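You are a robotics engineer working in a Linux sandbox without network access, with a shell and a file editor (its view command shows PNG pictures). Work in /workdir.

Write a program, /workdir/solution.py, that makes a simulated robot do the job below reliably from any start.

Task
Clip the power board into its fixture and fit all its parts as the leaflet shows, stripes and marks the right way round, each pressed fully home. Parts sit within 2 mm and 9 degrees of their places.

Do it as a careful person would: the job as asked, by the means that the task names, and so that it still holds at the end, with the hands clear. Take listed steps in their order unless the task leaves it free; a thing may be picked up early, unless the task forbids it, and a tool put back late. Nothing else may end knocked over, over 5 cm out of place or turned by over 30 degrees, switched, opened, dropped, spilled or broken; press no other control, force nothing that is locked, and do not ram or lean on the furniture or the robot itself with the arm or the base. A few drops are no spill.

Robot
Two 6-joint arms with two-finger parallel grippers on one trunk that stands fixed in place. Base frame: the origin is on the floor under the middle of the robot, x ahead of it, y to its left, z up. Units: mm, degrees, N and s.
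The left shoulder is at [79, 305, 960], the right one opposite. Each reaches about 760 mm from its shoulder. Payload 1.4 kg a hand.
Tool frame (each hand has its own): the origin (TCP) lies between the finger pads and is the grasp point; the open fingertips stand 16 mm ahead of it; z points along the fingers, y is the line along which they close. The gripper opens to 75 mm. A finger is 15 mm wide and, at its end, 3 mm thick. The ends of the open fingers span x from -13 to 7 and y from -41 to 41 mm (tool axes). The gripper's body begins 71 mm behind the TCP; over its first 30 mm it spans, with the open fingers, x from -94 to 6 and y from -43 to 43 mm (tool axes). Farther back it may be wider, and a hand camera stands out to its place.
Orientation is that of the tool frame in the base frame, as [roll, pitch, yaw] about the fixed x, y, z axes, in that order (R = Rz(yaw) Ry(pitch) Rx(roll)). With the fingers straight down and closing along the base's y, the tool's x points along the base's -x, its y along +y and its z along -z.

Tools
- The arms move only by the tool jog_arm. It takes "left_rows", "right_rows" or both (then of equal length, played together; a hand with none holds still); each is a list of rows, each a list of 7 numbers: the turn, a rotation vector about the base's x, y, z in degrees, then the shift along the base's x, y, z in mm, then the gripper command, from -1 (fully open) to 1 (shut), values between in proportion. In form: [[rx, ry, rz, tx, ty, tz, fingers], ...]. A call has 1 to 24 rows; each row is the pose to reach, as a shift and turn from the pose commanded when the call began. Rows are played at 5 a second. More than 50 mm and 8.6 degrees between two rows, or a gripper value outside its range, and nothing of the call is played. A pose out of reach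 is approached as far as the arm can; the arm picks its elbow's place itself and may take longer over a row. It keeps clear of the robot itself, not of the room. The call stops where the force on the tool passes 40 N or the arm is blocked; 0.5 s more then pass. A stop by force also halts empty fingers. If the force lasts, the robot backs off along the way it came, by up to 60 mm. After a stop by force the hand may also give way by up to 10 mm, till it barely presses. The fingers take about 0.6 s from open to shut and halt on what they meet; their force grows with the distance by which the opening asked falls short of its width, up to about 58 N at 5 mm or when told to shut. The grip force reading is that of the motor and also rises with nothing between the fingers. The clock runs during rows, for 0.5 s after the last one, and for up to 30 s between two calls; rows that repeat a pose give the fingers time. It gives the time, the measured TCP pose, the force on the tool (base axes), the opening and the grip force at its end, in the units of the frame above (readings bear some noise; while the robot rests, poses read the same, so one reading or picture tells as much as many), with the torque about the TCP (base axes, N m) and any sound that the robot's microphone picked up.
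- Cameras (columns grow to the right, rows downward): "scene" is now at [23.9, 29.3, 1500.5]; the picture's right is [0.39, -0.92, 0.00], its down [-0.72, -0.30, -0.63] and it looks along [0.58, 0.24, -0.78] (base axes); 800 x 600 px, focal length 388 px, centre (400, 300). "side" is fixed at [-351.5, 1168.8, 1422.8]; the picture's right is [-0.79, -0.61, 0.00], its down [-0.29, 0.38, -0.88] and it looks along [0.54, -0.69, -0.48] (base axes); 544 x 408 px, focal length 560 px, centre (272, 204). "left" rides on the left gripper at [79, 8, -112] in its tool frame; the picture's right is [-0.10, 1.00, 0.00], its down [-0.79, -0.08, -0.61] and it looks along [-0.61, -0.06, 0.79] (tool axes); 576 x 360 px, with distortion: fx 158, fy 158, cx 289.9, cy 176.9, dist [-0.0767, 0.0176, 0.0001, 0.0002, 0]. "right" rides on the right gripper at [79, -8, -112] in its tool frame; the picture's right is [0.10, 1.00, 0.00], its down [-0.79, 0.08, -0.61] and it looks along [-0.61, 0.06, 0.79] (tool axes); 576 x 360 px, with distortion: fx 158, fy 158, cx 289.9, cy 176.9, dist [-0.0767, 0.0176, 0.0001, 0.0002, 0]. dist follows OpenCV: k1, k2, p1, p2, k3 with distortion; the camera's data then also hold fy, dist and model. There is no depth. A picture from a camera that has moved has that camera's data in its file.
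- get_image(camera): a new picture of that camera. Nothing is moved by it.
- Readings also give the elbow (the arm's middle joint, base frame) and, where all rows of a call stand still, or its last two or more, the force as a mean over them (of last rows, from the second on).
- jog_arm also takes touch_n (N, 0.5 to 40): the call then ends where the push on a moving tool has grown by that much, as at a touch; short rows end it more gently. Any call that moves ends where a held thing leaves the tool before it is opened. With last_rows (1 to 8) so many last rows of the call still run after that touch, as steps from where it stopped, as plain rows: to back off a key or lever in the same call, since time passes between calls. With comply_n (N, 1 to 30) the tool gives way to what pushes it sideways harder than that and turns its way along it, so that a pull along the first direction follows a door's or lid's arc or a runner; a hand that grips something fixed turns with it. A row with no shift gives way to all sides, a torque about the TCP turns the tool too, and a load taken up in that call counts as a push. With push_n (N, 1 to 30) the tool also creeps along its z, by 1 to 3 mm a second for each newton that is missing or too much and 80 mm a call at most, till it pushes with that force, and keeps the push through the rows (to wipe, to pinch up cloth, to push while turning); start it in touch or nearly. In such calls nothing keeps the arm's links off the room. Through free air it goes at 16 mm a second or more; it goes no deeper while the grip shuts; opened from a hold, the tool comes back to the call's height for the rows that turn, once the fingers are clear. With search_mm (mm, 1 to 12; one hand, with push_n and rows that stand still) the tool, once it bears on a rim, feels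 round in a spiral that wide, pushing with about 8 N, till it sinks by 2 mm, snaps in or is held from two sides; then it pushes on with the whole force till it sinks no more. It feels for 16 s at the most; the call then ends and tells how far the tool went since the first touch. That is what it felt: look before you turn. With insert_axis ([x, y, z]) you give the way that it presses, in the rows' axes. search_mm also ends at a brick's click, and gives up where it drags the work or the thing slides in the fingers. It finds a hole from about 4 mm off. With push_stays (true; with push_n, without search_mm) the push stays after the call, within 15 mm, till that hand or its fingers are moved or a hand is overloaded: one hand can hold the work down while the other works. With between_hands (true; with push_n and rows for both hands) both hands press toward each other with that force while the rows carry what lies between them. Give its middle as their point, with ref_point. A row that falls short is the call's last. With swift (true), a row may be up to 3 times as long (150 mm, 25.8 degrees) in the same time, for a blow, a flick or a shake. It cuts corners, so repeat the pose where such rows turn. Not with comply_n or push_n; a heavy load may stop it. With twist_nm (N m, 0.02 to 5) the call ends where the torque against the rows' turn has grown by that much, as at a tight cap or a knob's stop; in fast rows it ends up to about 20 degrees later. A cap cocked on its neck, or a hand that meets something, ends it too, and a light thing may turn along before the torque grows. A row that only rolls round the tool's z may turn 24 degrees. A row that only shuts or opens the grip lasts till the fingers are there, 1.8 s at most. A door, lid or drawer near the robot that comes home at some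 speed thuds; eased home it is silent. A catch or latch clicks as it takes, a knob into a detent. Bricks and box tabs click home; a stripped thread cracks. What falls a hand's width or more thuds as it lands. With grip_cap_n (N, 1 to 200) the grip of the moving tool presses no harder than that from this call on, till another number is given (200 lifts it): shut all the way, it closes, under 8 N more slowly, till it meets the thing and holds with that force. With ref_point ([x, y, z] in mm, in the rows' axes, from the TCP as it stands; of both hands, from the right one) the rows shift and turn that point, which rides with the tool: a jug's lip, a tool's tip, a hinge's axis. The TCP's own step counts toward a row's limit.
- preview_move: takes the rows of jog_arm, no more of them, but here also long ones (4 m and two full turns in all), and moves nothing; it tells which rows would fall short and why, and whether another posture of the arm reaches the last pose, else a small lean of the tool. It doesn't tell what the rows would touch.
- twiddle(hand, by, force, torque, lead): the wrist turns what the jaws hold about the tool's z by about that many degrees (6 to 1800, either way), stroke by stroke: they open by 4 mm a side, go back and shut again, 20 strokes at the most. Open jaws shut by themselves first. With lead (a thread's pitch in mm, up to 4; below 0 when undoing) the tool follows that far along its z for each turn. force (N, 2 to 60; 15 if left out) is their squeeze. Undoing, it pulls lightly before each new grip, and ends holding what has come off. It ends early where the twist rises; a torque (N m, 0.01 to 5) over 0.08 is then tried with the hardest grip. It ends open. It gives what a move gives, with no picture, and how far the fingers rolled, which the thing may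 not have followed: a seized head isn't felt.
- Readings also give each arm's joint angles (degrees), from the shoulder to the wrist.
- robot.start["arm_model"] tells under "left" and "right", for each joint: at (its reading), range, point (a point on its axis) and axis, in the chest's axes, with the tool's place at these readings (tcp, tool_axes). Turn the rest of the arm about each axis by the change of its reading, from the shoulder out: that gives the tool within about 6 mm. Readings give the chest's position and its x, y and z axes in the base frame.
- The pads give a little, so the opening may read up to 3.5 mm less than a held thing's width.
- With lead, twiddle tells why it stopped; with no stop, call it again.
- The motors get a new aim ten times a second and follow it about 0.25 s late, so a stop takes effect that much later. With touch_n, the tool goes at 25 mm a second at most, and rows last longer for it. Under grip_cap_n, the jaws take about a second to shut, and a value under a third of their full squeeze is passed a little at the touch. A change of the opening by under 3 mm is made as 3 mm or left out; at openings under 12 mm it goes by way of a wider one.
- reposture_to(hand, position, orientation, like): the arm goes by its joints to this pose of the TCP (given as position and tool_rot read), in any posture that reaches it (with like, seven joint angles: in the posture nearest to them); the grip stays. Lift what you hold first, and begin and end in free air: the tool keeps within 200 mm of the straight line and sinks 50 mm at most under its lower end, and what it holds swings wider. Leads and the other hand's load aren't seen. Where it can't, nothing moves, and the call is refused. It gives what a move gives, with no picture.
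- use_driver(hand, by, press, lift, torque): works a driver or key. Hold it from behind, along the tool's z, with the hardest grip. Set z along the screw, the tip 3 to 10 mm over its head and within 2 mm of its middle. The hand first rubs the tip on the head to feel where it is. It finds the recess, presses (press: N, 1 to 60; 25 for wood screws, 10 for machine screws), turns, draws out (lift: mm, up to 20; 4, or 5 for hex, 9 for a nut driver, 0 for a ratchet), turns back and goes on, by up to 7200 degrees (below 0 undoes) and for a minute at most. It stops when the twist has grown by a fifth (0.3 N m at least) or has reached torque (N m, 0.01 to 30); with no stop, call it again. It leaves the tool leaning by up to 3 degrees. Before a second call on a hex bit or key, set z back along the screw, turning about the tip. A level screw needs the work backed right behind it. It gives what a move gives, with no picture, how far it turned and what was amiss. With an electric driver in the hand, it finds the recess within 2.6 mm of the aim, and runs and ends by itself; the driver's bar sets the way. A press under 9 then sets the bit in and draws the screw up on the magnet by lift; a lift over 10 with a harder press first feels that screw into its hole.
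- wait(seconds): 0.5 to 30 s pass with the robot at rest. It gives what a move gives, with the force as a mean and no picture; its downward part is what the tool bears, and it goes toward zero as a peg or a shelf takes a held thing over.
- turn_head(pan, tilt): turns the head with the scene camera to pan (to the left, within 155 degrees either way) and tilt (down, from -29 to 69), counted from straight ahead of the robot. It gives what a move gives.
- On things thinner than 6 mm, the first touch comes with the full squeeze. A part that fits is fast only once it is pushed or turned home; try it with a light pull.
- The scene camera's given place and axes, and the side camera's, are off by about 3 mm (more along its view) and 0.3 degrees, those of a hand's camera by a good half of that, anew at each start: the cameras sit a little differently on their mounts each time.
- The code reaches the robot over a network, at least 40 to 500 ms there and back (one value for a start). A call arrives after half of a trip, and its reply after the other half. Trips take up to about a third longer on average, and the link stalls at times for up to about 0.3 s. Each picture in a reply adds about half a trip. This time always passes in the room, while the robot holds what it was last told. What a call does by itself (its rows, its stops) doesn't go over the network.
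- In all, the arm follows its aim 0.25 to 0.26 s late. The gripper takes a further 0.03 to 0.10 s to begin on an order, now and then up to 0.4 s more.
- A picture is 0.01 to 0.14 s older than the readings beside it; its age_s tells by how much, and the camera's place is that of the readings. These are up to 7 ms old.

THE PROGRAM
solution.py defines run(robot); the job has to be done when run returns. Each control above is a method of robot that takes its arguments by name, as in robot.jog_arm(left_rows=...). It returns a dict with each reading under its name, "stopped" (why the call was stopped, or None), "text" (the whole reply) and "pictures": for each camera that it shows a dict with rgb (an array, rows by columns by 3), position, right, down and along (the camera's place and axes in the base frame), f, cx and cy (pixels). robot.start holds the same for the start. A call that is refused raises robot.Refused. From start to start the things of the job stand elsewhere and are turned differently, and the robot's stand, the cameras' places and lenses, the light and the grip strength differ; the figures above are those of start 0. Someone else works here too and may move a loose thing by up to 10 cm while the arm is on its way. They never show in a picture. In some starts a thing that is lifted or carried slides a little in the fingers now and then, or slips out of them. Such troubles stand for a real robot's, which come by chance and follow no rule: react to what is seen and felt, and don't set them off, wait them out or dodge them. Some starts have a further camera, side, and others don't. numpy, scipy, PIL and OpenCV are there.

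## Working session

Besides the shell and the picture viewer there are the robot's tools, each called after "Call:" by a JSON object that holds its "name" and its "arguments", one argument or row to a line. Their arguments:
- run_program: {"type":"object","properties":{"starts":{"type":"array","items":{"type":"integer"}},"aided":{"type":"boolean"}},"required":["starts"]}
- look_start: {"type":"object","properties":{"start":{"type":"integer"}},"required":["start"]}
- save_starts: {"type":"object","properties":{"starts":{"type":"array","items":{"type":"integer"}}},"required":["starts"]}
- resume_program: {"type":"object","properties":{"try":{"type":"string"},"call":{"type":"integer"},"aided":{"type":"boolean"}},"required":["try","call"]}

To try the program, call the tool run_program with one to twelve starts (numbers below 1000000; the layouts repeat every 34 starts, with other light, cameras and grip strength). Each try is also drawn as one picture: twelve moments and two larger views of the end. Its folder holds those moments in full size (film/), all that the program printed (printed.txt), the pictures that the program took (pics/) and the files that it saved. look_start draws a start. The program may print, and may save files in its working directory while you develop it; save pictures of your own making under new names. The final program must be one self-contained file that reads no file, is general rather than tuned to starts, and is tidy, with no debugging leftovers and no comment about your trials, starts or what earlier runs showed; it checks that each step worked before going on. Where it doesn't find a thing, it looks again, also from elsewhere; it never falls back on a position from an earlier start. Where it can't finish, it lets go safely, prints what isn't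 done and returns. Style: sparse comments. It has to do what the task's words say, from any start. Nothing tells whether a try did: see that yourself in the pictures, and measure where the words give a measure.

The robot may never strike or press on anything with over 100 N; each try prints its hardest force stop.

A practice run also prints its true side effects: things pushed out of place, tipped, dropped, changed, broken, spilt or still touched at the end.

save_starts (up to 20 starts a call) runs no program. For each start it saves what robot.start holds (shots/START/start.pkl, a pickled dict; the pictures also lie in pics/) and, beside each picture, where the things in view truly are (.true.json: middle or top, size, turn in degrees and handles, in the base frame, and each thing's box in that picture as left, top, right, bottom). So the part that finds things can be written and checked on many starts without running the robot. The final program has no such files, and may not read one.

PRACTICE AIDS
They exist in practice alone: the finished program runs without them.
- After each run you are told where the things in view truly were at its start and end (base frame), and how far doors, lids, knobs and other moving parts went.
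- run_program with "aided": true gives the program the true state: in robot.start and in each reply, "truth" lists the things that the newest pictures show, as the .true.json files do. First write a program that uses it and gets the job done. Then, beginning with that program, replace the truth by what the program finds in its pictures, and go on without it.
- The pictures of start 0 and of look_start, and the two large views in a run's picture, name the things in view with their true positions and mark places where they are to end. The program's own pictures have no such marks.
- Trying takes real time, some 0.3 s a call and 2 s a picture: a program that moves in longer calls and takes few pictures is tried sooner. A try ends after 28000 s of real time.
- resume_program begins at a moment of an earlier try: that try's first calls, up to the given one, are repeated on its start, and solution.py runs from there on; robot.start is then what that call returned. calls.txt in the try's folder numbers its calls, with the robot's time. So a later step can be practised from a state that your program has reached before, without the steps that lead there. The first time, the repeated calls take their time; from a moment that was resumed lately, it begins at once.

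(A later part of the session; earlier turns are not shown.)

```bash
cd /workdir; cat src/j_job.py; cat exp.py
```

```text
# ---------------------------------------------------------------- the job

PATIENCE = 7000


class Job(Worker):
    mishap, filled = None, ()

    def resting_places(self, part, rests):
        """Poses in which a part can be left for the time being, and what each costs."""
        spots = apply(self.fixture.T, [(x, y, 0) for x in range(-340, 341, 20) for y in range(-185, 150, 20)]) * (1, 1, 0) + TABLE * UP
        if part is self.board:
            return self.board_places(spots)
        room = clearance(pose(None, spots), np.array([(0, 0, 4, 0.0)]), self.obstacles(part), 70.0)
        cost = np.where((room > 30) & self.bare(spots), 25 / np.maximum(room, 1) + norm((spots - (390, 0, 0))[:, :2], axis=1) / 250, np.inf)
        spots, cost = (a[draw(cost, min(25, np.isfinite(cost).sum()))] for a in (spots, cost))
        turns = pose(rz(rad(np.arange(0, 360, 20)))) @ np.array(rests)[:, None]
        places = pose(None, spots)[:, None] @ turns.reshape(-1, 4, 4)
        return places.reshape(-1, 4, 4), np.repeat(cost, places.shape[1])

    def board_places(self, spots):
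        """The same for the board: across the fixture, on the table, or on what lies flat there."""
        across = self.fixture.T @ pose(rz(rad([s * a for s in (-1, 1) for a in range(60, 121, 15)])), (0, 0, 5.8))
        flat = pose(rz(CHANCE.uniform(0, 2 * math.pi, 4000)), CHANCE.choice(spots, 4000) + 1.6 * UP)
        flat = flat[np.all([Map.at(self.top, apply(flat, corner)) for corner in BOARD_CORNERS], 0)]
        things = [thing for thing in self.obstacles(self.board) if all(thing is not prop for prop in self.props)]
        low, high = (clearance(shifted(flat, z * UP), rim(BOARD.model, np.eye(4)), things, 8.0) > 6 for z in (0, 15))
        sets = across, flat[low & high], shifted(flat[~low & high], 9 * UP)
        return np.concatenate(sets), np.repeat((0, 1, 2), [len(places) for places in sets])

    def set_aside(self, part, goal):
        """Moves a part to where it can be taken up well for its goal."""
        if not part.holder:
            arm, G = min(((arm, self.rough_picks(arm, part)) for arm in self.arms.values()), key=lambda o: o[1].cost.min(initial=np.inf))
            if not len(G):
                return self.shove(part)
            if not self.pick(arm, part, G[:1]):
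                return
            self.examine(View(self, arm), part)
        arm, kind = part.holder, part.kind
        hanging = [aim(0, lean)[2] @ part.T[:3, :3] for lean in (0, 25)]
        for rests in ([rest @ S for rest in kind.steady for S in kind.alike[:24:2]], [part.model.resting(-up) for up in hanging]):
            places, cost = self.resting_places(part, rests)
            for drop in (0, 4, 10):
                ways = Grasps(shifted(places, drop * UP) @ inv(part.T), np.full(len(places), part.width), cost)
                if len(ways := ways.plus(self.reach(arm, part, ways, np.eye(4)[None], 12, 3 * (not drop))[0]).sample(200)):
                    return self.put_down(part, self.best_place(part, goal, shifted(ways.T @ part.T, -drop * UP), ways.cost / 2)[1])
        raise Trouble(f"there is nowhere to put the {part.name} down")

    def fetch(self, part, goal):
        """Takes a part up by a grasp that leads on to its goal; moves it first where that pays."""
        for limit in (2.2, 3.5, 6, 12):
            cost, arm, grasp = self.first_grasp(part, goal)
            self.planned(part, cost, arm, grasp)
            rest = max(part.kind.steady, key=lambda T: T[2, :3] @ part.T[2, :3])
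            if cost > limit and self.best_place(part, goal, self.resting_places(part, [rest])[0])[0] + 1 < cost or cost > limit + 3:
                self.set_aside(part, goal)
            elif self.pick(arm, part, grasp):
                return
        raise Trouble(f"there is no good grasp on the {part.name}")

    def planned(self, *a):
        pass

    def get_bearings(self):
        places = self.survey()
        for arm in self.arms.values():
            if not arm.calibrated:
                self.park(self.other(arm))
                self.calibrate(arm)
        self.inspect(places)

    def clear_fixture(self):
        for _ in range(12):
            if not self.board:
                self.inspect(self.survey())
            if not self.blocking():
                self.inspect([place for place in self.overlook(self.fixture) if self.in_fixture(place)])
            if not self.blocking():
                return
            part = min(self.blocking(), key=self.hardness)
            if not part.holder:
                self.check(part)
            if part in self.blocking():
                self.set_aside(part, self.fixture.T @ SEAT @ next(s for s in SLOTS if s.kind == part.name).entry)
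        raise Trouble("the fixture doesn't get empty")

    def blocking(self):
        return [part for part in self.parts if part.holder or self.in_fixture(part.middle)]

    def hardness(self, part):
        return 0 if part.holder else min(self.picks(arm, part).cost.min(initial=99) for arm in self.arms.values())

    def lay_board(self):
        if not self.board:
            self.clear_fixture()
        board, fixture = self.board, self.fixture
        if not board.holder:
            self.check(board)
            self.fetch(board, fixture.T @ SEAT)
        arm = board.holder
        self.examine(View(self, arm), board)
        if not np.isfinite(self.fitting(arm, board, fixture.T @ SEAT, board.grasp)[0][0]):
            self.set_aside(board, fixture.T @ SEAT)
            raise Trouble("the board has to be gripped anew")
        self.make_way(arm, fixture.T[:3, 3])
        self.travel(arm, shifted(fixture.T, 28 * UP) @ inv(board.T))

        def look():
            view = View(self, arm)
            view.observe(fixture)
            self.belief.blur(board, board.doubt(1, 1))
            self.examine(view, board)

        look()
        arm.settle(shifted(fixture.T, 22 * UP) @ inv(board.T), 1.5)
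        look()
        hunt = Hunt(self, board, fixture, SEAT, 3, spread(0.7, 0.3))
        for _ in range(14):
            hunt.level = 3
            hunt.dab(4)
            if hunt.landings[-1, 3] < 1.8:
                break
        else:
            hunt.leave()
            raise Trouble("the board doesn't go into its fixture")
        arm.bear(0, board.middle)
        self.release(board)
        look()
        off = inv(fixture.T @ SEAT) @ board.T
        if norm(off[:2, 3]) > 2 or apply(off, BOARD_CORNERS)[:, 2].max() > 1.8:
            raise Trouble("the board doesn't lie flat in its fixture")
        self.mounted = True

    def stroke(self, pivot):
        """The hand and the poses with which a clip is turned on from where it stands."""
        turns, best = np.r_[np.arange(min(self.clips[pivot], 80), 88, 6), 93], (np.inf, None, None)
        W = self.fixture.T @ np.array([wing(pivot, turn) for turn in turns])
        for arm, lean, flip in itertools.product(self.arms.values(), range(0, 51, 5), (1, -1)):
            z = aim(deg(math.atan2(W[0, 1, 3] - 300 * SIDE[arm.hand], W[0, 0, 3] - 60)), lean)[:, 2]
            y = flip * unit(np.cross(z, W[:, :3, 0]))
            x = np.cross(y, z)
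            T = pose(np.stack([x, y, 0 * x + z], -1), apply(W, (3, 0, 8.5)) - 16 * z - 0.75 * x)
            n = int(np.argmin(np.r_[np.minimum(slack(arm.hand, arm.joints(T)), slack(arm.hand, arm.joints(shifted(T, 25 * UP)))) > 3, False]))
            cost = lean / 12 + 2.5 * (n < len(T)) * (1 - n / 2 / len(T))
            if n >= min(len(T), 4) and cost < best[0]:
                best = cost, arm, T[:n]
        if best[1] is None:
            raise Trouble("a clip is out of reach")
        return best[1:]

    def read_clip(self, arm, pivot):
        view = View(self, arm)
        view.observe(self.board)
        picture = view.picture()
        found = max((fit(picture, CLIP, self.fixture.T @ wing(pivot, turn), spread(1, (0.3, 0.3, 6)), (0.8, 0, 0)) for turn in range(0, 91, 15)),
                    key=lambda e: e.gain)
        self.note(view, self.board, found)
        self.clips[pivot] = 45 + np.sign(pivot[0] * pivot[1]) * deg(heading(inv(self.fixture.T @ wing(pivot, 45)) @ found.T))

    def shut_clip(self, pivot):
        for _ in range(4):
            arm, poses = self.stroke(pivot)
            self.make_way(arm, poses[0, :3, 3])
            self.travel(arm, shifted(poses[0], 20 * UP), 17)
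            self.look(arm, self.board)
            arm.settle(poses[0], 1.2, 6)
            arm.grip(0)
            arm.glide(*poses[1:], poses[-1], step=24)
            arm.grip(17)
            arm.glide(shifted(arm.tool, 25 * UP), step=10)
            self.read_clip(arm, pivot)
            if self.clips[pivot] > 85:
                return
        raise Trouble("a clip doesn't shut")

    def fit_part(self, slot):
        part = next((part for part in self.parts if part.holder and part.name == slot.kind), None)
        if part is None:
            self.let_go()
            part = self.find(slot.kind)
            self.check(part)
            self.fetch(part, self.board.T @ slot.entry)
        for _ in range(6):
            if part.gauged is None:
                self.gauge(part)
            goal = self.board.T @ slot.entry
            direct = self.fitting(part.holder, part, goal, part.grasp)[0][0]
            options = self.takings(part, goal) if direct > 2.5 else part.grasp[:0]
            self.planned(part, direct, options.cost.min(initial=np.inf), None)
            if self.hand_over(part, options[options.cost < min(direct, 7)]):
                continue
            if not np.isfinite(direct):
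                break
            if self.insert(part, slot):
                return
        self.set_aside(part, goal)
        raise Trouble(f"the {part.name} has to be gripped anew")

    def vacant(self, slots):
        return [slot for slot in slots if all(part.slot is not slot for part in self.parts)]

    def fill(self, slots):
        """Fits what is missing from some slots, in their order."""
        while vacant := self.vacant(slots):
            self.fit_part(vacant[0])

    def go_on_to(self, slot):
        """Fits a slot's part, and first those that have come loose again."""
        self.fill((*self.filled, slot))
        self.filled += (slot,)

    def look_over(self):
        """Checks every part once more, from both hands."""
        self.fill(SLOTS)
        for part in self.parts:
            part.eyes = []
        for arm in self.arms.values():
            self.make_way(arm, self.board.middle)
            self.face(arm, self.board)
            self.audit(arm)
        self.audit(arm, *[part for part in self.parts if part.slot and not part.eyes])

    def find(self, name):
        for _ in range(3):
            loose = [part for part in self.parts if part.name == name and not part.slot]
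            if loose:
                return min(loose, key=lambda part: norm(part.middle - self.fixture.T[:3, 3]))
            self.take_stock()
        raise Trouble(f"no {name} is to be seen")

    def recover(self):
        """Takes the hands up into free air, and forgets what they have lost."""
        for arm in self.arms.values():
            load = self.held(arm)
            if load and arm.gap < arm.clamped - 4:
                load.put(load.world, spread(30, 20))
                if load is self.board:
                    self.board = None
                else:
                    self.parts.remove(load)
                arm.grip(30)
            if self.room(arm, arm.tool[None])[0] < 15:
                arm.glide(raised(arm.tool, 40), step=10)

    def let_go(self):
        """Puts down whatever a hand holds."""
        for load in filter(None, map(self.held, self.arms.values())):
            self.set_aside(load, self.goal(load))

    def goal(self, part):
        slots = [slot.entry for slot in self.vacant(SLOTS) if slot.kind == part.name]
        return self.fixture.T @ SEAT @ (slots + [np.eye(4)])[0]

    def attempt(self, step, tries=10):
        """Does a step, and again after a mishap; gives what kept it from being done, if anything."""
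        for k in range(tries):
            try:
                if self.mishap:
                    self.recover()
                if k % 3 == 2:
                    self.let_go()
                step()
                self.mishap = None
                break
            except (Trouble, self.rig.robot.Refused) as trouble:
                self.mishap = trouble
                self.troubled(trouble)
            if self.rig.reply["t"] > PATIENCE:
                break
        return self.mishap

    def stand_clear(self):
        self.let_go()
        for arm in sorted(self.arms.values(), key=lambda arm: -arm.tip[2]):
            self.park(arm)

    def troubled(self, trouble):
        pass

    def steps(self):
        yield "find the things", self.get_bearings
        yield "empty the fixture", self.clear_fixture
        yield "lay the board in", self.lay_board
        for pivot in PIVOTS:
            yield "shut a clip", partial(self.shut_clip, pivot)
        yield "look round", self.take_stock
        for slot in SLOTS:
            yield f"fit the {slot.kind}", partial(self.go_on_to, slot)
        yield "see that all parts sit right", self.look_over
        yield "take the hands clear", self.stand_clear


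def run(robot):
    job = Job(robot)
    steps = list(job.steps())
    for k, (name, step) in enumerate(steps):
        if mishap := job.attempt(step):
            print(f"Not done: {name} ({mishap}).")
            if not job.mounted or min(job.clips.values()) < 60 and name != "shut a clip":
                print("Not begun:", ", ".join(later for later, _ in steps[k + 1:-1]))
                job.attempt(job.stand_clear)
                return
import sys; sys.path.insert(0,'/workdir')
from lib import *
import resource,pickle,time,os,json,traceback
from dev import fixture_from,things
np.set_printoptions(precision=1,suppress=True,linewidth=200)
NAME={'signal header':'header','cartridge fuse':'fuse','ring choke':'choke','board relay':'relay','finned regulator':'regulator'}
def tw(T): return untwist(T)*[1,1,1,57.3,57.3,57.3]
def show(c,size=200,gam=.7):
    ims=[c.seen,np.where(c.free[...,None],c.drawn,0)]
    k=size/max(c.seen.shape[:2]); ims=[(255*(i.clip(0,255)/255)**gam).astype(np.uint8) for i in ims]
    return np.hstack([cv2.resize(i[::-1,::-1,::-1],None,fx=k,fy=k,interpolation=cv2.INTER_CUBIC) for i in ims])
CAP=[4200]
def learned(a,short):
    ways,points=axes(a.hand,links(a.hand,a.q))
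    with open('learn.txt','a') as f: print(json.dumps([a.rig.reply['t'],a.hand,a.weight,a.clamped,*[np.round(deg(x),3).tolist() for x in (short,a.droop,a.friction,np.sign(a.lead)/57.2958,np.cross(ways,a.reading[:3,3]-points)[:,2]/1000/STIFFNESS)]]),file=f)
Arm.learned=learned
class Counted:
    "counts the calls, and keeps what stopped them"
    def __init__(s,r,n=0): s.true=[];s.r=r;s.n=n;s.start=r.start;s.Refused=r.Refused;s.log=print
    def __getattr__(s,k):
        def f(**kw):
            s.n+=1;r=getattr(s.r,k)(**kw)
            if r.get('t',0)>CAP[0]: raise SystemExit
            extra=[l[:150] for l in r['text'].split('\n') if l.startswith('stopped') or 'other arm' in l or 'out of reach' in l or 'sound' in l or 'heard' in l]
            if extra: s.log('  !!' if k!='preview_move' else '  ??',extra)
            if k=='get_image' and 'truth' in r: s.true=things(r['truth'])
            return r
        return f
def kindof(n): return Kind(OPEN_FIXTURE) if n=='fixture' else BOARD if n=='board' else KINDS[n]
class Dev(Job):
    n=0;cheat=True
    def log(s,*a):
        with open('log.txt','a') as f: print(f"{s.rig.reply['t']:.0f}",*[round(float(x),2) if isinstance(x,(float,np.floating)) else x for x in a],file=f)
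    def keep(s,view,thing,**kw):
        s.n+=1;p=view.picture(thing)
        if not hasattr(view,'file'): view.file=f'shot{s.n:03d}.png';cv2.imwrite(view.file,p.rgb[...,::-1])
        lab=lambda t:(t.name,t.world)
        pickle.dump(dict(name=thing and thing.name,hand=view.arm.hand,file=view.file,f=p.lens.f,centre=p.lens.centre,dist=p.lens.dist,soft=p.lens.softness,camera=p.camera,T=thing and thing.world,
            tools=[(a.hand,a.gap,a.tool) for a in s.arms.values()],held=getattr(thing,'holder',None) and thing.holder.hand,others=[lab(t) for t in s.parts if t is not thing],**kw),open(f'fit{s.n:03d}.pkl','wb'))
    def offtruth(s,thing,view=None):
        if not hasattr(s,'piv'): s.piv={t['name']:t for n in (startno()%34,) for c in ('scene','side','left','right') if os.path.exists(f:=f'/workdir/shots/{n}/pics/000_{c}.true.json') for t in json.load(open(f))['things'] if 'pivot' in t} if startno()<34 else {}
        true=getattr(view,'true',s.rig.robot.true);s.piv.update({t['name']:t for t in true if 'pivot' in t})
        mine=[t for t in true if NAME.get(t['name'],t['name'])==thing.name]
        if len({n.split()[1] for n in s.piv})<2 or not mine: return ''
        T=shifted(fixture_from(s.piv.values())[0],-.9*UP)@inv(s.fixture.T)@thing.world;c=apply(T,thing.model.box.centre);t=min(mine,key=lambda t:norm(c-t['centre']))
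        d=c-t['centre'];return f"|T {d[0]:.0f} {d[1]:.0f} {d[2]:.0f} y{(deg(heading(T))-t['yaw']+180)%360-180:.0f} t{deg(math.acos(T[2,2].clip(-1,1)))-t['tilt']:.0f}"
    def note(s,view,thing,found):
        s.keep(view,thing,match=found.match,off=s.offtruth(thing,view))
        s.log('  see',s.n,view.arm.hand[0],thing.name[:9],round(found.match,2),int(found.gain),round(found.presence,2),*([tw(inv(view.before)@thing.world).round().astype(int)] if thing.name not in('board','fixture') and getattr(view,'whose',0) is thing else []),s.offtruth(thing,view))
        if found.last: cv2.imwrite(f'fit{s.n:03d}.jpg',show(found.last))
    def weighed(s,part,ways,fits):
        o=sorted(range(len(fits)),key=lambda k:-ways[k][1]-fits[k].gain)
        s.log('  weigh',len(ways),[(k,int(ways[k][1]),int(fits[k].gain)) for k in o[:4]])
    def identified(s,place,found,likely):
        s.keep(View.last,None,place=place,true=View.last.true,k=0);s.log('ident',s.n,place[:2],*[f"{n[:8]} {f[0][0]:.0f} m{f[0][1].match:.2f} p{f[0][1].presence:.2f} |" for n,f in found.items()])
        for n,f in sorted(found.items(),key=lambda e:e[1][0][0]):
            if f[0][1].last: cv2.imwrite(f'fit{s.n:03d}.jpg',show(f[0][1].last))
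    def furnished(s,f): s.log(' furn',[(int(e.gain),round(float(e.match),2)) for e in f])
    def charted(s,view,odd):
        s.n+=1;p=view.source;cv2.imwrite(f'scene{s.n:03d}.png',p.rgb[...,::-1]);pickle.dump((dict(f=p.lens.f,cx=p.lens.centre[0]+.5,cy=p.lens.centre[1]+.5),p.camera,{h:a.q for h,a in s.arms.items()}),open(f'scene{s.n:03d}.pkl','wb'))
        cv2.imwrite(f'odd{s.n:03d}.jpg',np.vstack([view.picture.rgb[...,::-1].astype(np.uint8),cv2.cvtColor(np.clip(odd*8,0,255).astype(np.uint8),cv2.COLOR_GRAY2BGR)]))
    def dabbed(s,part,k,spot,landed,turn): s.log('  dab',k,spot,landed,turn)
    def pressed(s,arm,push): s.log('  press',push,arm.force,*[tw(inv(s.board.T)@p.world)[:3] for p in s.parts if p.holder])
    def planned(s,part,a,b,G): s.log('plan',part.name,a,getattr(b,'hand',b),G and (G.width[0],tw(G.T[0])))
    def troubled(s,t): s.log('TROUBLE',t,'@'+'.'.join(f.name for f in traceback.extract_tb(t.__traceback__)[-4:-1]))
    def truth(s,cam='scene'): return things(s.rig.robot.get_image(camera=cam)['truth'])
    def mark(s,what):
        s.log('==',what,'call',s.rig.robot.n,'cpu',int(time.process_time()),'MB',resource.getrusage(0).ru_maxrss//1024);dump(s,f'state{s.rig.robot.n}.pkl')
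    def seize(s,arm,part):
        w=part.world;r=super().seize(arm,part);s.log('  seize',arm.hand,r,arm.gap,part.width,tw(inv(w)@part.world));return r
    def gauge(s,p): w=p.T;super().gauge(p);s.log('  gauged',tw(inv(p.T)),'moved',tw(inv(w)@p.T))
    def turned_round(s,off): s.way=tw(off)
    def sits(s,part,view):
        r=super().sits(part,view);s.log('  sits',r,SLOTS.index(part.slot),s.way,int(part.credit));return r
    def slid(s,x): s.log('  shift',x);return x
    def belongs(s,*a): r=super().belongs(*a);r and s.log('  belongs');return r
    def read_clip(s,arm,p): super().read_clip(arm,p);s.log('  clip',p,arm.hand,s.clips[p])
_obs=View.observe
def observe(s,thing,least=.5): s.before=thing.world;s.whose=thing;return _obs(s,thing,least)
View.observe=observe
def allthings(b): return [t for t in b.belief.spans if isinstance(t,Thing)]
def dump(b,name):
    r,lenses,rep,fu=b.rig.robot,b.rig.lenses,b.rig.reply,(b.furniture,b.leaflet)
    for t in allthings(b): t.kind=t.model=None
    b.rig.robot=b.rig.reply=None;b.furniture,b.leaflet=[[(m.solids,T) for m,T in x] for x in fu];b.calls=r.n
    b.rig.lenses={k:(dict(f=l.f,cx=l.centre[0]+.5,cy=l.centre[1]+.5,dist=l.dist),l.height,l.width,l.softness) for k,l in lenses.items()}
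    c=b.__class__;b.__class__=Dev;pickle.dump(b,open(name,'wb'));b.__class__=c;b.rig.robot,b.rig.lenses,b.rig.reply,(b.furniture,b.leaflet)=r,lenses,rep,fu;rekind(b)
def rekind(b):
    for t in allthings(b):
        t.kind=kindof(t.name);t.model=t.kind.model
        if t.slot: t.slot=SLOTS[SLOTS.index(t.slot)]
def load(robot,name,cls=None):
    b=pickle.load(open('/workdir/runs/'+name+'.pkl','rb'));b.__class__=cls or b.__class__;b.rig.robot=Counted(robot,b.calls);b.rig.robot.log=b.log;b.rig.reply=robot.start;b.n=0
    if not hasattr(b,'leaflet'): b.leaflet,b.props,b.duds=b.hiders[:1],[],[];[setattr(t,'slides',0) for t in allthings(b)]
    for k,(d,h,w,soft) in b.rig.lenses.items(): b.rig.lenses[k]=Lens(dict(d,rgb=np.zeros((h,w,3))));b.rig.lenses[k].softness=soft
    b.furniture,b.leaflet=[[(Model(s),T) for s,T in x] for x in (b.furniture,b.leaflet)];rekind(b);return b
def txt(b): return [l for l in b.rig.reply['text'].split('\n') if (l.split(':')[0] not in b.rig.reply or l.startswith('stopped')) and 'joints allow' not in l and 'stops so far' not in l]+[b.rig.reply['stopped']]
_init=View.__init__
def init(s,*a): _init(s,*a);View.last=s;s.true=s.bench.rig.robot.true
View.__init__=init
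def begin(robot,cls=Dev):
    r=Counted(robot);b=cls(r);r.log=b.log;return b
def startno(): return int(os.getcwd().split('start')[-1].split('_')[0])

def go(robot,state=None,upto=99,cls=Dev,skip=()):
    b=load(robot,state,cls) if state else begin(robot,cls)
    first=getattr(b,'stage',0);bad=0
    for k,(name,step) in zip(range(upto),b.steps()):
        if k>=first and k not in skip:
            b.stage=k;b.mishap=b.mishap and Trouble('x');b.mark(f'{k} {name}')
            try:
                if m:=b.attempt(step): raise m
            except SystemExit: b.log('FAILED cap');return b
            except Exception as e:
                b.log('FAILED',e if isinstance(e,Trouble) else traceback.format_exc()[-900:]);print('failed',name);bad+=1
                b.mishap=Trouble('x')
                if k<3 or bad>2: return b
    b.stage=k+1;b.mark('end')
    return b
```

```bash
cd /workdir; kill -- -$(cat /tmp/bash_jobs.1000/168d123a6e5f/pid); cat src/h_plan.py; cat t84.py
```

```text
# ---------------------------------------------------------------- choosing grasps

HANDING = 1.0
TURNS = Rotation.random(1500, random_state=0).as_matrix()


def back(T, distance):
    return T @ pose(None, (0, 0, -distance))


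class Planner(Scout):
    def other(self, arm):
        return self.arms[OTHER[arm.hand]]

    def reach(self, arm, part, G, places, spare, leeway=0, tolls=0):
        """What it costs to have each grasp on a part at the best of some places, and which place that is."""
        cost, where = np.full(len(G), np.inf), np.zeros(len(G), int)
        down = np.einsum("pk,gkc->pgc", places[:, 2, :3], G.T[:, :3, 1:3])
        p, g = np.nonzero((np.abs(down[..., 0]) < 0.45) & (down[..., 1] < -0.3))
        p, g = np.array([p, g])[:, draw(G.cost[g], 20000)]
        W = places[p] @ G.T[g]
        free = np.minimum(slack(arm.hand, arm.joints(W)), slack(arm.hand, arm.joints(shifted(W, 25 * UP))) + 2) - leeway
        own = np.where(free > 1, 2.5 / np.maximum(free, 1), np.inf) + 3 * down[p, g, 0] ** 2 + np.broadcast_to(tolls, len(places))[p]
        for width in np.unique(G.width):
            balls = bulk(arm.hand, width + spare, leeway)
            which = np.flatnonzero(G.width[g] == width)
            own[which] += 0.3 * tight(height(W[which], balls), 0.3)
            order = which[draw(own[which] + G.cost[g[which]], len(which))]
            own[order[800:]], which = np.inf, order[:800][np.isfinite(own[order[:800]])]
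            own[which] += tight(clearance(W[which], balls, self.obstacles(part), 8.0), 0.7)
        order = np.argsort(-own)
        cost[g[order]], where[g[order]] = own[order], p[order]
        return cost, where

    def fitting(self, arm, part, goal, G, leeway=0):
        if part.name == "fuse":
            G = replace(G, cost=np.where(G.width > 20, G.cost, np.inf))
        cost, where = self.reach(arm, part, G, goal @ part.kind.alike, 6, leeway)
        cost += 6 * part.kind.snaps * np.maximum((part.kind.alike[where] @ G.T)[:, 2, 2] + 0.75, 0)
        return np.where(np.isfinite(G.cost), cost, np.inf), where

    def onward(self, arm, part, goal, G, depth):
        """The grasps that lead to a goal with no more than so many hand-overs, with the cost of the rest."""
        direct = G.plus(self.fitting(arm, part, goal, G, 4)[0])
        if not depth or not len(G):
            return direct
        takers = self.onward(self.arms[OTHER[arm.hand]], part, goal, grasps(part.kind), depth - 1).sample(110)
        some = G.sample(110)
        handed = some.plus(HANDING + (together(arm.hand, some, takers) + takers.cost).min(1, initial=np.inf))
        return Grasps.join([direct, handed]).plus(0)

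    def picks(self, arm, part):
        G = grasps(part.kind)
        return G.plus(self.reach(arm, part, G, part.T[None], 13)[0])

    def rough_picks(self, arm, part):
        """Grasps that need not be square to a part: the fingers turn it as they shut."""
        if part is self.board:
            return self.picks(arm, part)
        top = max([*part.T[:3, :3].T, *-part.T[:3, :3].T], key=lambda axis: axis[2])
        sets, tilts = [], [np.eye(3)] + [rotation(np.cross(top, UP))] * (part.kind.axis is None and int(top[2] < 0.99))
        for turn, tilt in itertools.product((-28, -14, 0, 14, 28), tilts):
            twisted = turned(part.T, rz(rad(turn)) @ tilt, part.middle)
            for G in (grasps(part.kind), grasps(part.kind, True)):
                G = G.plus(self.reach(arm, part, G, twisted[None], 13 + abs(turn) // 3)[0] + angle(twisted, part.T) / 20)[:40]
                G.T = inv(part.T) @ twisted @ G.T
                sets.append(G[[clearance(T[None], bulk(arm.hand, min(width + 15 + abs(turn) // 3, 75)), [(part.model, np.eye(4))])[0] > 2.5
                               for T, width in zip(G.T, G.width)]])
        return Grasps.join(sets).plus(0)

    def touches(self, arm, point, part=None):
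        """Tool poses with the fingertips at a point, which may be on a part; the most upright first."""
        yaw, lean = (g.ravel() for g in np.meshgrid(range(0, 360, 10), range(0, 62, 3)))
        R = aim(yaw, lean)
        poses, balls = pose(R, point - R @ (0.75, 0, 16) + np.outer(5.75 * np.sin(rad(lean)), UP)), bulk(arm.hand, 10)
        free = np.minimum(*(slack(arm.hand, arm.joints(shifted(poses, z * UP))) for z in (0, 30)))
        good = (free > 3) & (np.minimum(height(poses, balls), clearance(poses, balls, self.obstacles(part))) > 1.5)
        return poses[good][np.argsort((lean + 60 / np.maximum(free, 1))[good])]

    def footholds(self, arm, part):
        """Tool poses with the fingertips on the plate that a part's pins are stuck in, if they are; those near it first."""
        for model, T in self.furniture:
            if part.model.legs and part.world[2, 2] > 0.99 and model.distance(apply(inv(T) @ part.world, (0, 0, -2.5))) < 0:
                spots = apply(T, CHANCE.uniform(-1, 1, (150, 3)) * (model.box.half - 12) * (1, 1, 0) + 11 * UP)
                for spot in spots[np.argsort(2 * norm(spots - part.middle, axis=1) + norm(spots - T[:3, 3], axis=1))]:
                    touches = self.touches(arm, spot)
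                    for touch in touches[clearance(touches, bulk(arm.hand, 10), self.hands(arm) + self.loose()) > 15][:3]:
                        if self.room(arm, shifted(touch, 25 * UP)[None])[0] > 10 and self.passable(arm, arm.joints(shifted(touch, 25 * UP))):
                            yield touch

    def shoves(self, arm, part):
        """Ways to push a part along, each with the tool pose to begin at; those toward the fixture and toward more room first."""
        hull, home = apply(part.T, part.model.hull) - part.middle, unit(self.fixture.middle - part.middle)
        ways = rz(rad(np.arange(0, 360, 20)))[:, :, 0]
        room = clearance(pose(None, 22 * ways + 6 * UP) @ part.T, rim(part.model, np.eye(4)), self.obstacles(part), 15.0)
        for way in ways[draw(-ways @ home - room / 5, len(ways))]:
            for touch in self.touches(arm, part.middle + ((hull @ way).min() - 13) * way + (hull[:, 2].min() + 4) * UP)[:1]:
                if slack(arm.hand, arm.joints(shifted(touch, 30 * way))) > 2:
                    yield way, touch

    def first_grasp(self, part, goal):
        """The cost, the hand and the grasp with which a part is best taken up on its way to a goal."""
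        picks, best = {arm: self.picks(arm, part) for arm in self.arms.values()}, (np.inf, None, None)
        for depth, enough in enumerate((2.0, 3.5, 0) if part is not self.board else (0,)):
            for arm, G in picks.items():
                G = self.onward(arm, part, goal, G, depth)
                if len(G) and G.cost[0] < best[0]:
                    best = G.cost[0], arm, G[:1]
            if best[0] < enough:
                break
        return best

    def best_place(self, part, goal, places, tolls=0):
        """From which of some places a part is best taken to its goal, and at what cost."""
        best = np.inf, places[0]
        for depth, enough in enumerate((2.5, 0) if part is not self.board else (0,)):
            for arm in self.arms.values():
                G = self.onward(arm, part, goal, grasps(part.kind), depth).sample(400)
                cost, where = self.reach(arm, part, G, places, 13, 3, tolls - np.min(tolls))
                if (cost + G.cost).min(initial=np.inf) < best[0]:
                    best = (cost + G.cost).min(), places[where[np.argmin(cost + G.cost)]]
            if best[0] < enough:
                break
        return best

    def takings(self, part, goal):
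        """The grasps with which the other hand may take a part over."""
        giver, taker, G = part.holder, self.other(part.holder), grasps(part.kind)
        direct = self.onward(taker, part, goal, G, 0).sample(1500)
        direct = direct.plus(HANDING + together(giver.hand, part.grasp, direct)[0])
        if direct.cost.min(initial=np.inf) < 4:
            return direct.sample(12)
        some = G.sample(2000)
        some = self.onward(taker, part, goal, some.plus(HANDING + together(giver.hand, part.grasp, some)[0]), 1)
        return Grasps.join([direct, some]).sample(12)

    def showings(self, part):
        """Poses of the other hand, in a held part's frame, from which it sees what the holder's own camera can't."""
        arm, helper, n = part.holder, self.other(part.holder), 1500
        R, middle = TURNS[CHANCE.permutation(len(TURNS))[:n]], part.model.middle
        sight = (R @ ry(rad(CHANCE.uniform(-28, -8, n))) @ rx(rad(CHANCE.uniform(-20, 20, n))))[:, :, 2]
        far = CHANCE.uniform(95, 150, n)
        cameras = middle - far[:, None] * sight
        T, holder = pose(R, cameras) @ inv(helper.seat), [(gripper(arm.hand, part.width), inv(part.T))]
        own = unit(middle - apply(inv(part.T), arm.seat[:3, 3]))
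        cost = far / 80 + 3 * hidden(part.model, np.eye(4), cameras, holder) + 3 * (sight @ own) ** 2 - np.abs(sight @ part.T[1, :3])
        cost += sum(1.5 * np.maximum(sight @ unit(middle - eye), 0) ** 4 for eye in part.eyes[-3:])
        cost += np.maximum(sight[:, 2] + 0.55, 0) * (2.5 if part.doubtful or part.kind.axis == 2 else 0.8)
        cost += np.where(clearance(T, bulk(helper.hand, round(helper.gap)), holder + [(part.model, np.eye(4))]) > 22, 0, np.inf)
        return Grasps(T, np.full(n, round(helper.gap)), np.zeros(n)).plus(cost)[:60]

    def meetings(self, part, options, distance):
        """Poses of the holder, each with an option that the other hand can get to from some distance back; the best first."""
        giver, taker = part.holder, self.other(part.holder)
        spots = np.array(list(itertools.product((300, 370, 440), (-110, 0, 110), (TABLE + 90, TABLE + 140))))
        places = pose(TURNS, spots[:, None]).reshape(-1, 4, 4) @ pose(None, -part.model.middle)
        places = places[slack(giver.hand, giver.joints(places @ inv(part.T))) > 10]
        places, options = places[CHANCE.integers(len(places), size=40000)], options[CHANCE.integers(len(options), size=40000)]
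        A, B = places @ inv(part.T), places @ options.T
        qa, qb = giver.joints(A), taker.joints(B)
        free = np.minimum(slack(giver.hand, qa), slack(taker.hand, qb))
        over = np.abs(apply(inv(self.fixture.T), places[:, :3, 3])[:, :2]) < (130, 95)
        cost = options.cost + 12 / np.maximum(free, 1e-3) + 0.7 * (A[:, 2, 2] + (B @ taker.seat)[:, 2, 2]) + places[:, 2, 3] / 250
        cost += 0.3 * over.all(1) + 0.15 * np.abs(qa - giver.q).max(1)
        best = np.argsort(cost)[:min(300, (free > 8).sum())]
        A, B, options = A[best], B[best], options[best]
        ok = apart(giver.hand, qa[best], qb[best]) > 20
        for arm, T, gap in ((giver, A, part.width), (taker, B, min(options.width.max(initial=0) + 16, 75))):
            for poses in (T, back(T, distance)):
                balls = bulk(arm.hand, gap)
                ok &= (slack(arm.hand, arm.joints(poses)) > 5) & (height(poses, balls) > 28)
                ok &= clearance(poses, balls, self.obstacles(part)) > 26
        return [(A[k], options[[k]]) for k in np.flatnonzero(ok)[:10]]

from vz2 import *
b=offline('040_start24/state209')
for a in b.arms.values(): a.droop,a.friction,a.weight=np.zeros(6),FRICTION,0;a.q=parking(a.hand,False)
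for name in ('header','three-way terminal','transformer'):
    p=[p for p in b.parts if p.name==name][0];c,arm,G=b.first_grasp(p,b.goal(p))
    if arm is None: arm=b.nearer(p.middle);G=b.rough_picks(arm,p)
    W=p.T;arm.q=arm.joints(p.T@G.T[0]);arm.gap=arm.opening=G.width[0];p.put(inv(arm.tool)@W,np.eye(6),arm);h=b.other(arm)
    print(name,arm.hand,[(apply(inv(T)@W,(0,0,0)),m.distance(apply(inv(T)@W,np.array(p.model.legs)-2.5*UP))) for m,T in b.furniture if norm(T[:3,3]-W[:3,3])<200])
    for gap in (75,10):
        h.gap=h.opening=gap;t=time.process_time();f=next(b.footholds(h,p),None);print('  ',gap,f is not None and (f[:3,3],f[:3,2]),time.process_time()-t)
    p.put(W,np.eye(6));arm.q=parking(arm.hand,False)
```

```bash
cd /workdir; cat src/g_find.py
```

```text
# ---------------------------------------------------------------- finding the things

class Map:
    """The table as a picture shows it, redrawn from straight above."""

    STEP = 2.0
    LEVEL = TABLE + 9
    LENS = Lens({"f": 5000 / STEP, "cx": 420, "cy": 210, "rgb": np.zeros((420, 840))})
    CAMERA = pose(np.array([[0, -1, 0], [-1, 0, 0], [0, 0, -1]]), (500, 0, LEVEL + 5000))
    POINTS = apply(CAMERA, 5000 * LENS.rays((0, 0, 840, 420)))

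    def __init__(self, picture):
        self.source, self.uv = picture, picture.project(self.POINTS).astype(np.float32)
        self.whole = (0, 0, picture.lens.width, picture.lens.height)
        self.free = ~grow(np.isfinite(nearest(picture, self.whole)), 2)
        self.shown = (self.warp(self.free) > 0.99) & (norm(self.POINTS - picture.camera[:3, 3], axis=2) < 1.9 * (picture.camera[2, 3] - TABLE))
        rgb = self.warp(picture.rgb)
        hues = shades(blur(rgb, 1.5))[..., :2]
        bluish = self.shown & (hues[..., 1] < -10)
        self.colour = np.median(rgb[bluish], 0) if bluish.any() else np.zeros(3, np.float32)
        self.plain = self.shown & (norm(hues - shades(self.colour)[:2], axis=2) < 0.55 * norm(shades(self.colour)[:2]))
        self.picture = Picture(self.LENS, np.where(self.shown[..., None], rgb, self.colour), self.CAMERA)

    def warp(self, img):
        return cv2.remap(img.astype(np.float32), self.uv, None, cv2.INTER_LINEAR)

    @classmethod
    def at(cls, img, places):
        u, v = np.clip(cls.LENS.project(apply(inv(cls.CAMERA), places)).round().astype(int), 0, (839, 419)).T
        return img[v, u]

    def cover(self, things):
        return self.warp(np.isfinite(nearest(replace(self.source, others=things), self.whole))) > 0.5

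    def table(self):
        """The table's top, with all that is on it."""
        _, labels, stats, _ = cv2.connectedComponentsWithStats(cv2.erode(self.plain.astype(np.uint8), np.ones((5, 5))))
        largest = np.argmax(np.r_[0, stats[1:, cv2.CC_STAT_AREA]])
        hull = cv2.convexHull(cv2.findNonZero((labels == largest).astype(np.uint8)))
        return cv2.fillConvexPoly(np.zeros(labels.shape, np.uint8), hull, 1) > 0

    def greenest(self):
        red, yellow, _ = np.moveaxis(shades(self.picture.rgb), -1, 0)
        u, v = cv2.minMaxLoc(blur(((red < -25) & (yellow > -5)).astype(np.float32), 25))[3]
        return self.POINTS[v, u]

    def locate(self, model, level, yaws, tilt=0.1, keep=2, middle=CAMERA[:3, 3], reach=800):
        """Where a flat thing lies."""
        middle = middle * (1, 1, 0) + level * UP
        poses = [pose(rz(rad(yaw)), middle) for yaw in yaws]
        found = Search(self.picture, middle, norm(model.box.half), reach).best(model, poses, keep, -1e8)
        fits = [fit(self.source, model, T, spread((8, 8, tilt), (tilt, tilt, 6)), (2.5, 2.5, 1.5, 0.8, 0)) for _, T in found]
        return max(fits, key=lambda e: e.gain, default=Estimate(poses[0], None))

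    def oddness(self, things):
        """How much each spot differs from the bare table and the big things on it."""
        seen = self.source.rgb.astype(np.float32)
        drawn, cover = np.zeros_like(seen), np.zeros(seen.shape[:2], bool)
        for k, (model, T) in enumerate(things):
            c = fit(replace(self.source, others=self.source.others + things[k + 1:]), model, T, spread(3, 0.5), (2, 1, 0, 0)).last
            if c:
                drawn[c.cut][c.region], cover[c.cut][c.region] = c.drawn[c.region], True
        table = np.where((cover | ~self.free)[..., None], fill_in(seen, self.free & ~cover, 8), seen).astype(np.uint8)
        size = 2 * int(40 * self.source.lens.f / (self.source.camera[2, 3] - TABLE)) + 1
        expected, seen = blur(np.where(cover[..., None], drawn, cv2.medianBlur(table, size)).astype(np.float32), 0.6), blur(seen, 0.6)
        shadow = np.clip(seen.sum(2) / (expected.sum(2) + 1), 0.5, 1)[..., None]
        expected, seen, around = shades(expected * shadow), shades(seen), np.ones((3, 3))
        more, less = np.maximum(seen - cv2.dilate(expected, around), 0), np.maximum(cv2.erode(expected, around) - seen, 0)
        return self.warp(norm(more + less, axis=2)) * self.shown

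    def blobs(self, oddness, least):
        """The places where something seems to lie, the plainest first."""
        within = np.hypot(self.POINTS[..., 0] - 60, np.abs(self.POINTS[..., 1]) - 300) < 770
        strength, places = blur(np.minimum(oddness, 30) * within, 2.5), []
        while strength.max() > least and len(places) < 25:
            spot = cv2.minMaxLoc(strength)[3]
            weight = cv2.circle(np.zeros_like(strength), spot, 11, 1, -1) * strength ** 2
            places.append(np.tensordot(weight, self.POINTS, 2) / weight.sum())
            cv2.circle(strength, spot, 15, 0, -1)
        return places


class Scout(Bench):
    def nearer(self, place):
        return self.arms["left" if place[1] > 0 else "right"]

    def spare(self):
        return [part for part in self.parts if not part.slot and not part.holder]

    def bodies(self, own=None):
        """What hides the table from the head's camera, or from an arm's own: the robot, and the parts that are held or fitted."""
        balls = np.concatenate([limbs(arm.hand, arm.q)[:-2] for arm in self.arms.values() if arm is not own])
        arms = Model([Solid("black", *[near(c, 55) for c in P]) for P in balls])
        hands = [(gripper(arm.hand, round(arm.gap), arm is not own), arm.tool) for arm in self.arms.values()]
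        return [(PLINTH, np.eye(4)), (arms, np.eye(4))] + hands + self.loose(self.board, *self.spare())

    def find_fixture(self, view):
        found = view.locate(OPEN_FIXTURE, TABLE + 11.1, range(-130, -45, 8))
        if found.match < 0.4:
            raise Trouble("the fixture is not to be seen")
        level = pose(rz(heading(found.T)), (*found.T[:2, 3], TABLE + 11.1))
        self.fixture = Thing(self.belief, "fixture", Kind(OPEN_FIXTURE), level, spread(0.01, 0.001))
        self.clips = dict.fromkeys(PIVOTS, 0)

    def find_board(self, view):
        for reach in (60, 800):
            found = view.locate(BOARD.model, TABLE + 18, range(0, 360, 6), 6, 4, view.greenest(), reach)
            if found.match > 0.5 and found.presence > 0.3 and found.gain > 0:
                break
        else:
            raise Trouble("the board is not to be seen")
        self.board = Thing(self.belief, "board", BOARD, found.T, spread(6, 4))
        self.board.rivals = [(pose(rz(math.pi)), 0.0)]

    def find_leaflet(self, picture):
        F, found = self.fixture.T, []
        for x in (-120, 0, 120):
            poses = [pose(F[:3, :3] @ rz(rad(turn)), apply(F, (x, 240, TABLE - F[2, 3]))) for turn in range(-30, 31, 6)]
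            found += Search(picture, apply(poses[5], LEAFLET.middle), 280, 100).best(LEAFLET, poses, 1)
        fits = [fit(picture, LEAFLET, T, spread((12, 12, 0.1), (0.5, 0.1, 4)), (4, 2.5, 1.5, 0.8)) for _, T in found]
        self.furnished(fits)
        return [(LEAFLET, e.T) for e in sorted(fits, key=lambda e: -e.gain)[:1] if e.match > 0.2 and e.presence > 0.3]

    def furnished(self, finds):
        pass

    def survey(self, pan=0, least=13):
        """Goes over the whole table with the head's camera; gives the places where unknown things lie."""
        for arm in self.arms.values():
            self.park(arm)
        self.rig.take(self.rig.robot.turn_head(pan=pan, tilt=56))
        picture, self.unknown = self.rig.picture("scene"), []
        self.chart(replace(picture, others=self.bodies()))
        view = Map(replace(picture, others=self.bodies() + self.leaflet))
        oddness = view.oddness(self.flats()) * self.top
        self.plain = cv2.distanceTransform((self.top & view.plain & (oddness < 9)).astype(np.uint8), cv2.DIST_L2, 3) * Map.STEP
        for part in self.spare():
            cover = view.cover([(part.model, part.T)])
            if (cover & view.shown).sum() > 0.7 * cover.sum() and np.mean(oddness[cover & view.shown] > 8) < 0.2:
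                self.parts.remove(part)
        return self.strays(view, oddness, least)

    def overlook(self, patch, least=13):
        """The same for a patch of the table, with a hand's camera."""
        arm = self.nearer(patch.middle)
        self.make_way(arm, patch.middle)
        if not self.face(arm, patch):
            return []
        shot = View(self, arm)
        if patch is self.fixture:
            shot.observe(patch)
        view = Map(replace(shot.picture(), others=self.bodies(arm) + self.leaflet))
        return self.strays(view, view.oddness(self.flats()) * (self.top | view.table()), least)

    def strays(self, view, oddness, least):
        self.charted(view, oddness)
        return view.blobs(oddness * ~grow(view.cover(self.loose(self.mounted and self.board)), 3), least)

    def chart(self, picture):
        """Finds the big things."""
        view = Map(picture)
        self.top = view.table()
        if not self.fixture:
            self.find_fixture(view)
        if not self.board:
            self.find_board(view)
        self.leaflet = self.leaflet or self.find_leaflet(picture)
        self.furniture, ahead = [], deg(heading(self.fixture.T))
        for model, span in zip(PLATES + (REST,), (45, 90, 90)):
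            found = Map(replace(picture, others=picture.others + self.leaflet + self.flats())).locate(model, TABLE, ahead + np.arange(-span, span, 9))
            self.furnished([found])
            if found.match > 0.4 and found.presence > 0.3 and found.gain > 0:
                self.furniture.append((model, found.T))
        self.props = [] if self.mounted else [(Model([Solid("white", 100, 85, (-40, -3))]), self.board.T)]

    def charted(self, *a):
        pass

    def flats(self):
        return self.furniture + [(FIXTURE, self.fixture.T), (BOARD.model, self.board.T)] + self.clip_poses()

    def bare(self, spots):
        return Map.at(self.plain, spots) > 27

    def ground(self, place, radius):
        """The lowest and the highest level that a thing at some place may lie on."""
        ring = np.array([(r * math.cos(a), r * math.sin(a)) for r in (0, radius / 2, radius) for a in rad(range(0, 360, 45))])
        levels = np.arange(TABLE, TABLE + 25, 0.5)
        P = np.dstack([np.broadcast_to((place[:2] + ring)[:, None], (len(ring), len(levels), 2)), np.tile(levels, (len(ring), 1))])
        inside = np.any([model.distance(apply(inv(T), P)) < 0.25 for model, T in self.flats() if model is not CLIP], 0)
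        tops = np.where(inside, levels, TABLE).max(1)
        return tops.min(), tops.max()

    def sieve(self, picture, place):
        def on_table(spots):
            return Map.at(self.top, spots) | (norm((spots - place)[:, :2], axis=1) < 25)
        picture = replace(picture, others=picture.others + self.leaflet)
        return Sieve(picture, np.r_[place[:2], np.mean(self.ground(place, 15)) + 12], 28, self.flats(), on_table)

    def guesses(self, search, place, name):
        """The poses in which a kind of part would explain a picture best, with the doubt that goes with each."""
        kind = KINDS[name]
        size, found = norm(kind.model.box.half), []
        low, high = self.ground(place, size)
        level, uneven = (low + high) / 2, min(high - low, 10)
        for k, (gain, T) in enumerate(search.best(kind.model, lying(kind.rests, place, level, 20 - 5 * kind.shiny), 8, -500 * kind.shiny)):
            gain, T = search.climb(kind.model, gain, T, range(0 if uneven > 2 and k < 4 else 2, 3))
            cov = spread((5, 5, 3 + uneven / 2), (5 + uneven / 2, 5 + uneven / 2, 8), pose(T[:3, :3].T, kind.model.middle))
            cov += spread(0, 30 * (np.arange(3) == kind.axis))
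            estimate = fit(search.picture, kind.model, T, cov, (1.2, 0.7, 0, 0))
            if estimate.match + estimate.presence / 2 > 0.72 and min(estimate.match, estimate.presence) > 0.3 and estimate.gain > -30:
                found.append(((estimate.gain + 0.6 * gain) * (1 - 0.15 * kind.oddity(estimate.T)), estimate, T, cov))
        return sorted(found, key=lambda guess: -guess[0])

    def missing(self):
        return [name for name in KINDS if sum(part.name == name for part in self.parts) < sum(slot.kind == name for slot in SLOTS)]

    def classify(self, picture, place, wanted, least=0.075):
        """The kinds of part that a picture may show at a place, each with its score and the guesses at its pose; the best first."""
        search, level, likely, found = self.sieve(picture, place), np.mean(self.ground(place, 15)), [], []
        keen = wanted if len(wanted) < 3 else ()
        for name, kind in KINDS.items():
            rests = kind.rests if name in keen else kind.rests[:6:2]
            likely += [(*best, name) for best in search.best(kind.model, lying(rests, place, level, 30), 1, -100 - 400 * kind.shiny)]
        likely.sort(key=lambda entry: -entry[0])
        for k, (gain, T, name) in enumerate(likely):
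            if name in keen or k < 3 and gain > 0.3 * likely[0][0] or name in wanted and KINDS[name].shiny:
                guesses = self.guesses(search, apply(T, KINDS[name].model.middle) if gain > 0 else place, name)
                size = ConvexHull(KINDS[name].model.hull).area * (picture.lens.f / norm(T[:3, 3] - picture.camera[:3, 3])) ** 1.5
                if guesses and guesses[0][0] > least * size and not self.belongs(picture, guesses[0][1]):
                    letdowns = sum(dud == name and norm((spot - place)[:2]) < 20 for dud, spot in self.duds)
                    found.append((guesses[0][0] * 0.6 ** letdowns, name, guesses))
        self.identified(place, {name: guesses for _, name, guesses in found}, {name: gain for gain, _, name in likely})
        return sorted(found, key=lambda entry: -entry[0])

    def identify(self, lump):
        """Takes stock of the part at a lump's place, from a second side where the first leaves doubt."""
        place, arm = lump.middle, self.nearer(lump.middle)
        self.make_way(arm, place)
        for lead, least in ((1.6, 0.13), (0.5, 0.075)):
            if not self.face(arm, lump, shun=[(lump.model, lump.T)]):
                return
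            view, count = View(self, arm), len(self.parts)
            lump.eyes.append(apply(inv(lump.T), arm.eye))
            while self.missing() and not self.explained(place):
                found = self.classify(view.picture(), place, self.missing(), least)
                score, name, guesses = next((entry for entry in found if entry[1] in self.missing()), (0, None, None))
                if score <= lead * max([0] + [entry[0] for entry in found if entry[1] != name]):
                    break
                self.parts.append(Thing(self.belief, name, KINDS[name], pose(None, place), np.eye(6)))
                self.recognise(view, self.parts[-1], guesses)
            if len(self.parts) > count:
                return

    def explained(self, place):
        return any(part.model.distance(apply(inv(part.world), place)) < 11 for part in self.parts)

    def belongs(self, picture, found):
        """Whether what looks like a part is as well explained by one of the big things."""
        whole = np.zeros(picture.rgb.shape[:2])
        for model, T in self.flats():
            if found.last and model.distance(apply(inv(T), found.T[:3, 3])) < 30:
                c = fit(picture, model, T, spread(3, 4 if model is CLIP else 0.6), (2, 1, 0, 0)).last
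                if c:
                    whole[c.cut] = np.maximum(whole[c.cut], c.gains)
        return not found.last or np.minimum(whole[found.last.cut], found.last.gains).clip(0).sum() > 0.6 * found.last.gains.clip(0).sum()

    def recognise(self, view, part, guesses):
        """Takes the best guess for a part's pose, and keeps the others in mind."""
        (_, best, T, cov), kind = guesses[0], part.kind
        part.put(T, cov)
        view.accept(part, view.measure(part, best.T))
        part.rivals = []
        part.suspect(kind.flips + [inv(best.T) @ other.T for _, other, _, _ in guesses[1:]], 0)
        view.weigh(part)

    def identified(self, *a):
        pass

    def in_fixture(self, place):
        return (np.abs(apply(inv(self.fixture.T), place)[:2]) < (140, 100)).all()

    def inspect(self, places):
        """Takes a close look at the places that no known part accounts for; till the board is in, only in the fixture."""
        kept = [lump for lump in self.unknown if all(norm((lump[1][:3, 3] - place)[:2]) > 30 for place in places)]
        self.unknown = [(LUMP.model, pose(None, (*place[:2], TABLE))) for place in places] + kept
        while self.missing():
            efforts = [self.effort(T[:3, 3]) + 400 * k / len(self.missing()) if self.mounted or self.in_fixture(T[:3, 3]) else np.inf for k, (_, T) in enumerate(self.unknown)]
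            if not np.isfinite(efforts).any():
                return
            lump = Thing(Belief(), "lump", LUMP, self.unknown.pop(int(np.argmin(efforts)))[1], np.eye(6))
            if not self.explained(lump.middle):
                self.identify(lump)
        self.unknown = []

    def effort(self, place):
        return norm(self.nearer(place).tip - place)

    def take_stock(self):
        """Looks for the missing parts, with the head and then from the hands, till all are known."""
        looks = [self.survey] + [partial(self.overlook, Thing(Belief(), "patch", BOARD, pose(None, (x, s * y, TABLE)), np.eye(6)))
                                 for x, y in ((260, 200), (260, 620), (520, 480), (580, 150)) for s in (-1, 1)]
        for look in looks + [partial(self.overlook, self.fixture, 9), partial(self.survey, 25, 8), partial(self.survey, -25, 8)]:
            self.inspect(look())
            if not self.missing():
                return
```

```bash
cd /workdir; grep -n "PLATES\|^REST\|^def plate\|^PIN\b\|^TABLE" -A3 src/b_models.py | head -40; grep -n "legs" src/*.py | head; python t84.py
```

```text
106:PIN = 5.0
107-
108-
109-def pins(places):
--
436:PLATES = (Model([Solid("pink", 100, 90, (0, 9)), Solid("pink", (-98, -60), (-61, -43), (9, 18))]), Model([Solid("pink", 120, 32, (0, 9))]))
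437:REST = Model([Solid("white", 75, 45, (0, 3))] + [Solid("white", (s * 63, s * 75), 45, (0, 22)) for s in (-1, 1)])
438-SEAT = pose(None, (0, 0, 0.9))
439-PLINTH = Model([Solid("black", (-75, 160), 414, (878, 895)), post("black", 0, 0, 110, (0, 880)), post("black", -46, 0, 45, (890, 1450))]
440-               + [post("black", 60, y, 55, (890, 1000)) for y in (-300, 300)])
src/b_models.py:93:    def legs(self):
src/b_models.py:166:    legs = pins([(-12, -13), (12, -13), (-12, 13), (0, 13), (12, 13)])
src/b_models.py:167:    return Model([Solid("black", 21, 7.5, (0, 32)), Solid("black", 18.5, 17.5, (0, 4.5))] + coil + legs, marks)
src/b_models.py:175:    legs = pins([(-14, 3.8), (14, 3.8), (-5, -9.4), (0, -9.4), (5, -9.4)])
src/b_models.py:176:    return Model([Solid("alloy", 17, (-6.5, -3), (0, 39))] + fins + device + legs, marks)
src/b_models.py:405:        return [apply(self.seat, leg)[:2] for leg in KINDS[self.kind].model.legs]
src/h_plan.py:85:            if part.model.legs and part.world[2, 2] > 0.99 and model.distance(apply(inv(T) @ part.world, (0, 0, -2.5))) < 0:
src/i_work.py:31:        self.lever = max(map(norm, part.model.legs), default=90)
header right [(array([-29.3, -55.9,  13.1]), array([2.1, 1. ]))]
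   75 False 0.0006760699999999176
   10 False 0.0005586600000000441
three-way terminal left [(array([35.4,  1.8, 11.9]), array([0.4, 0.4, 0.5]))]
   75 False 0.0006495599999998269
   10 False 0.0005819300000000638
transformer right [(array([113.4,  66. ,   8.2]), array([14.2, -3.1, 30.9, 21.7, 12.5]))]
   75 False 0.0007303000000007387
   10 False 0.0006083900000000142
```

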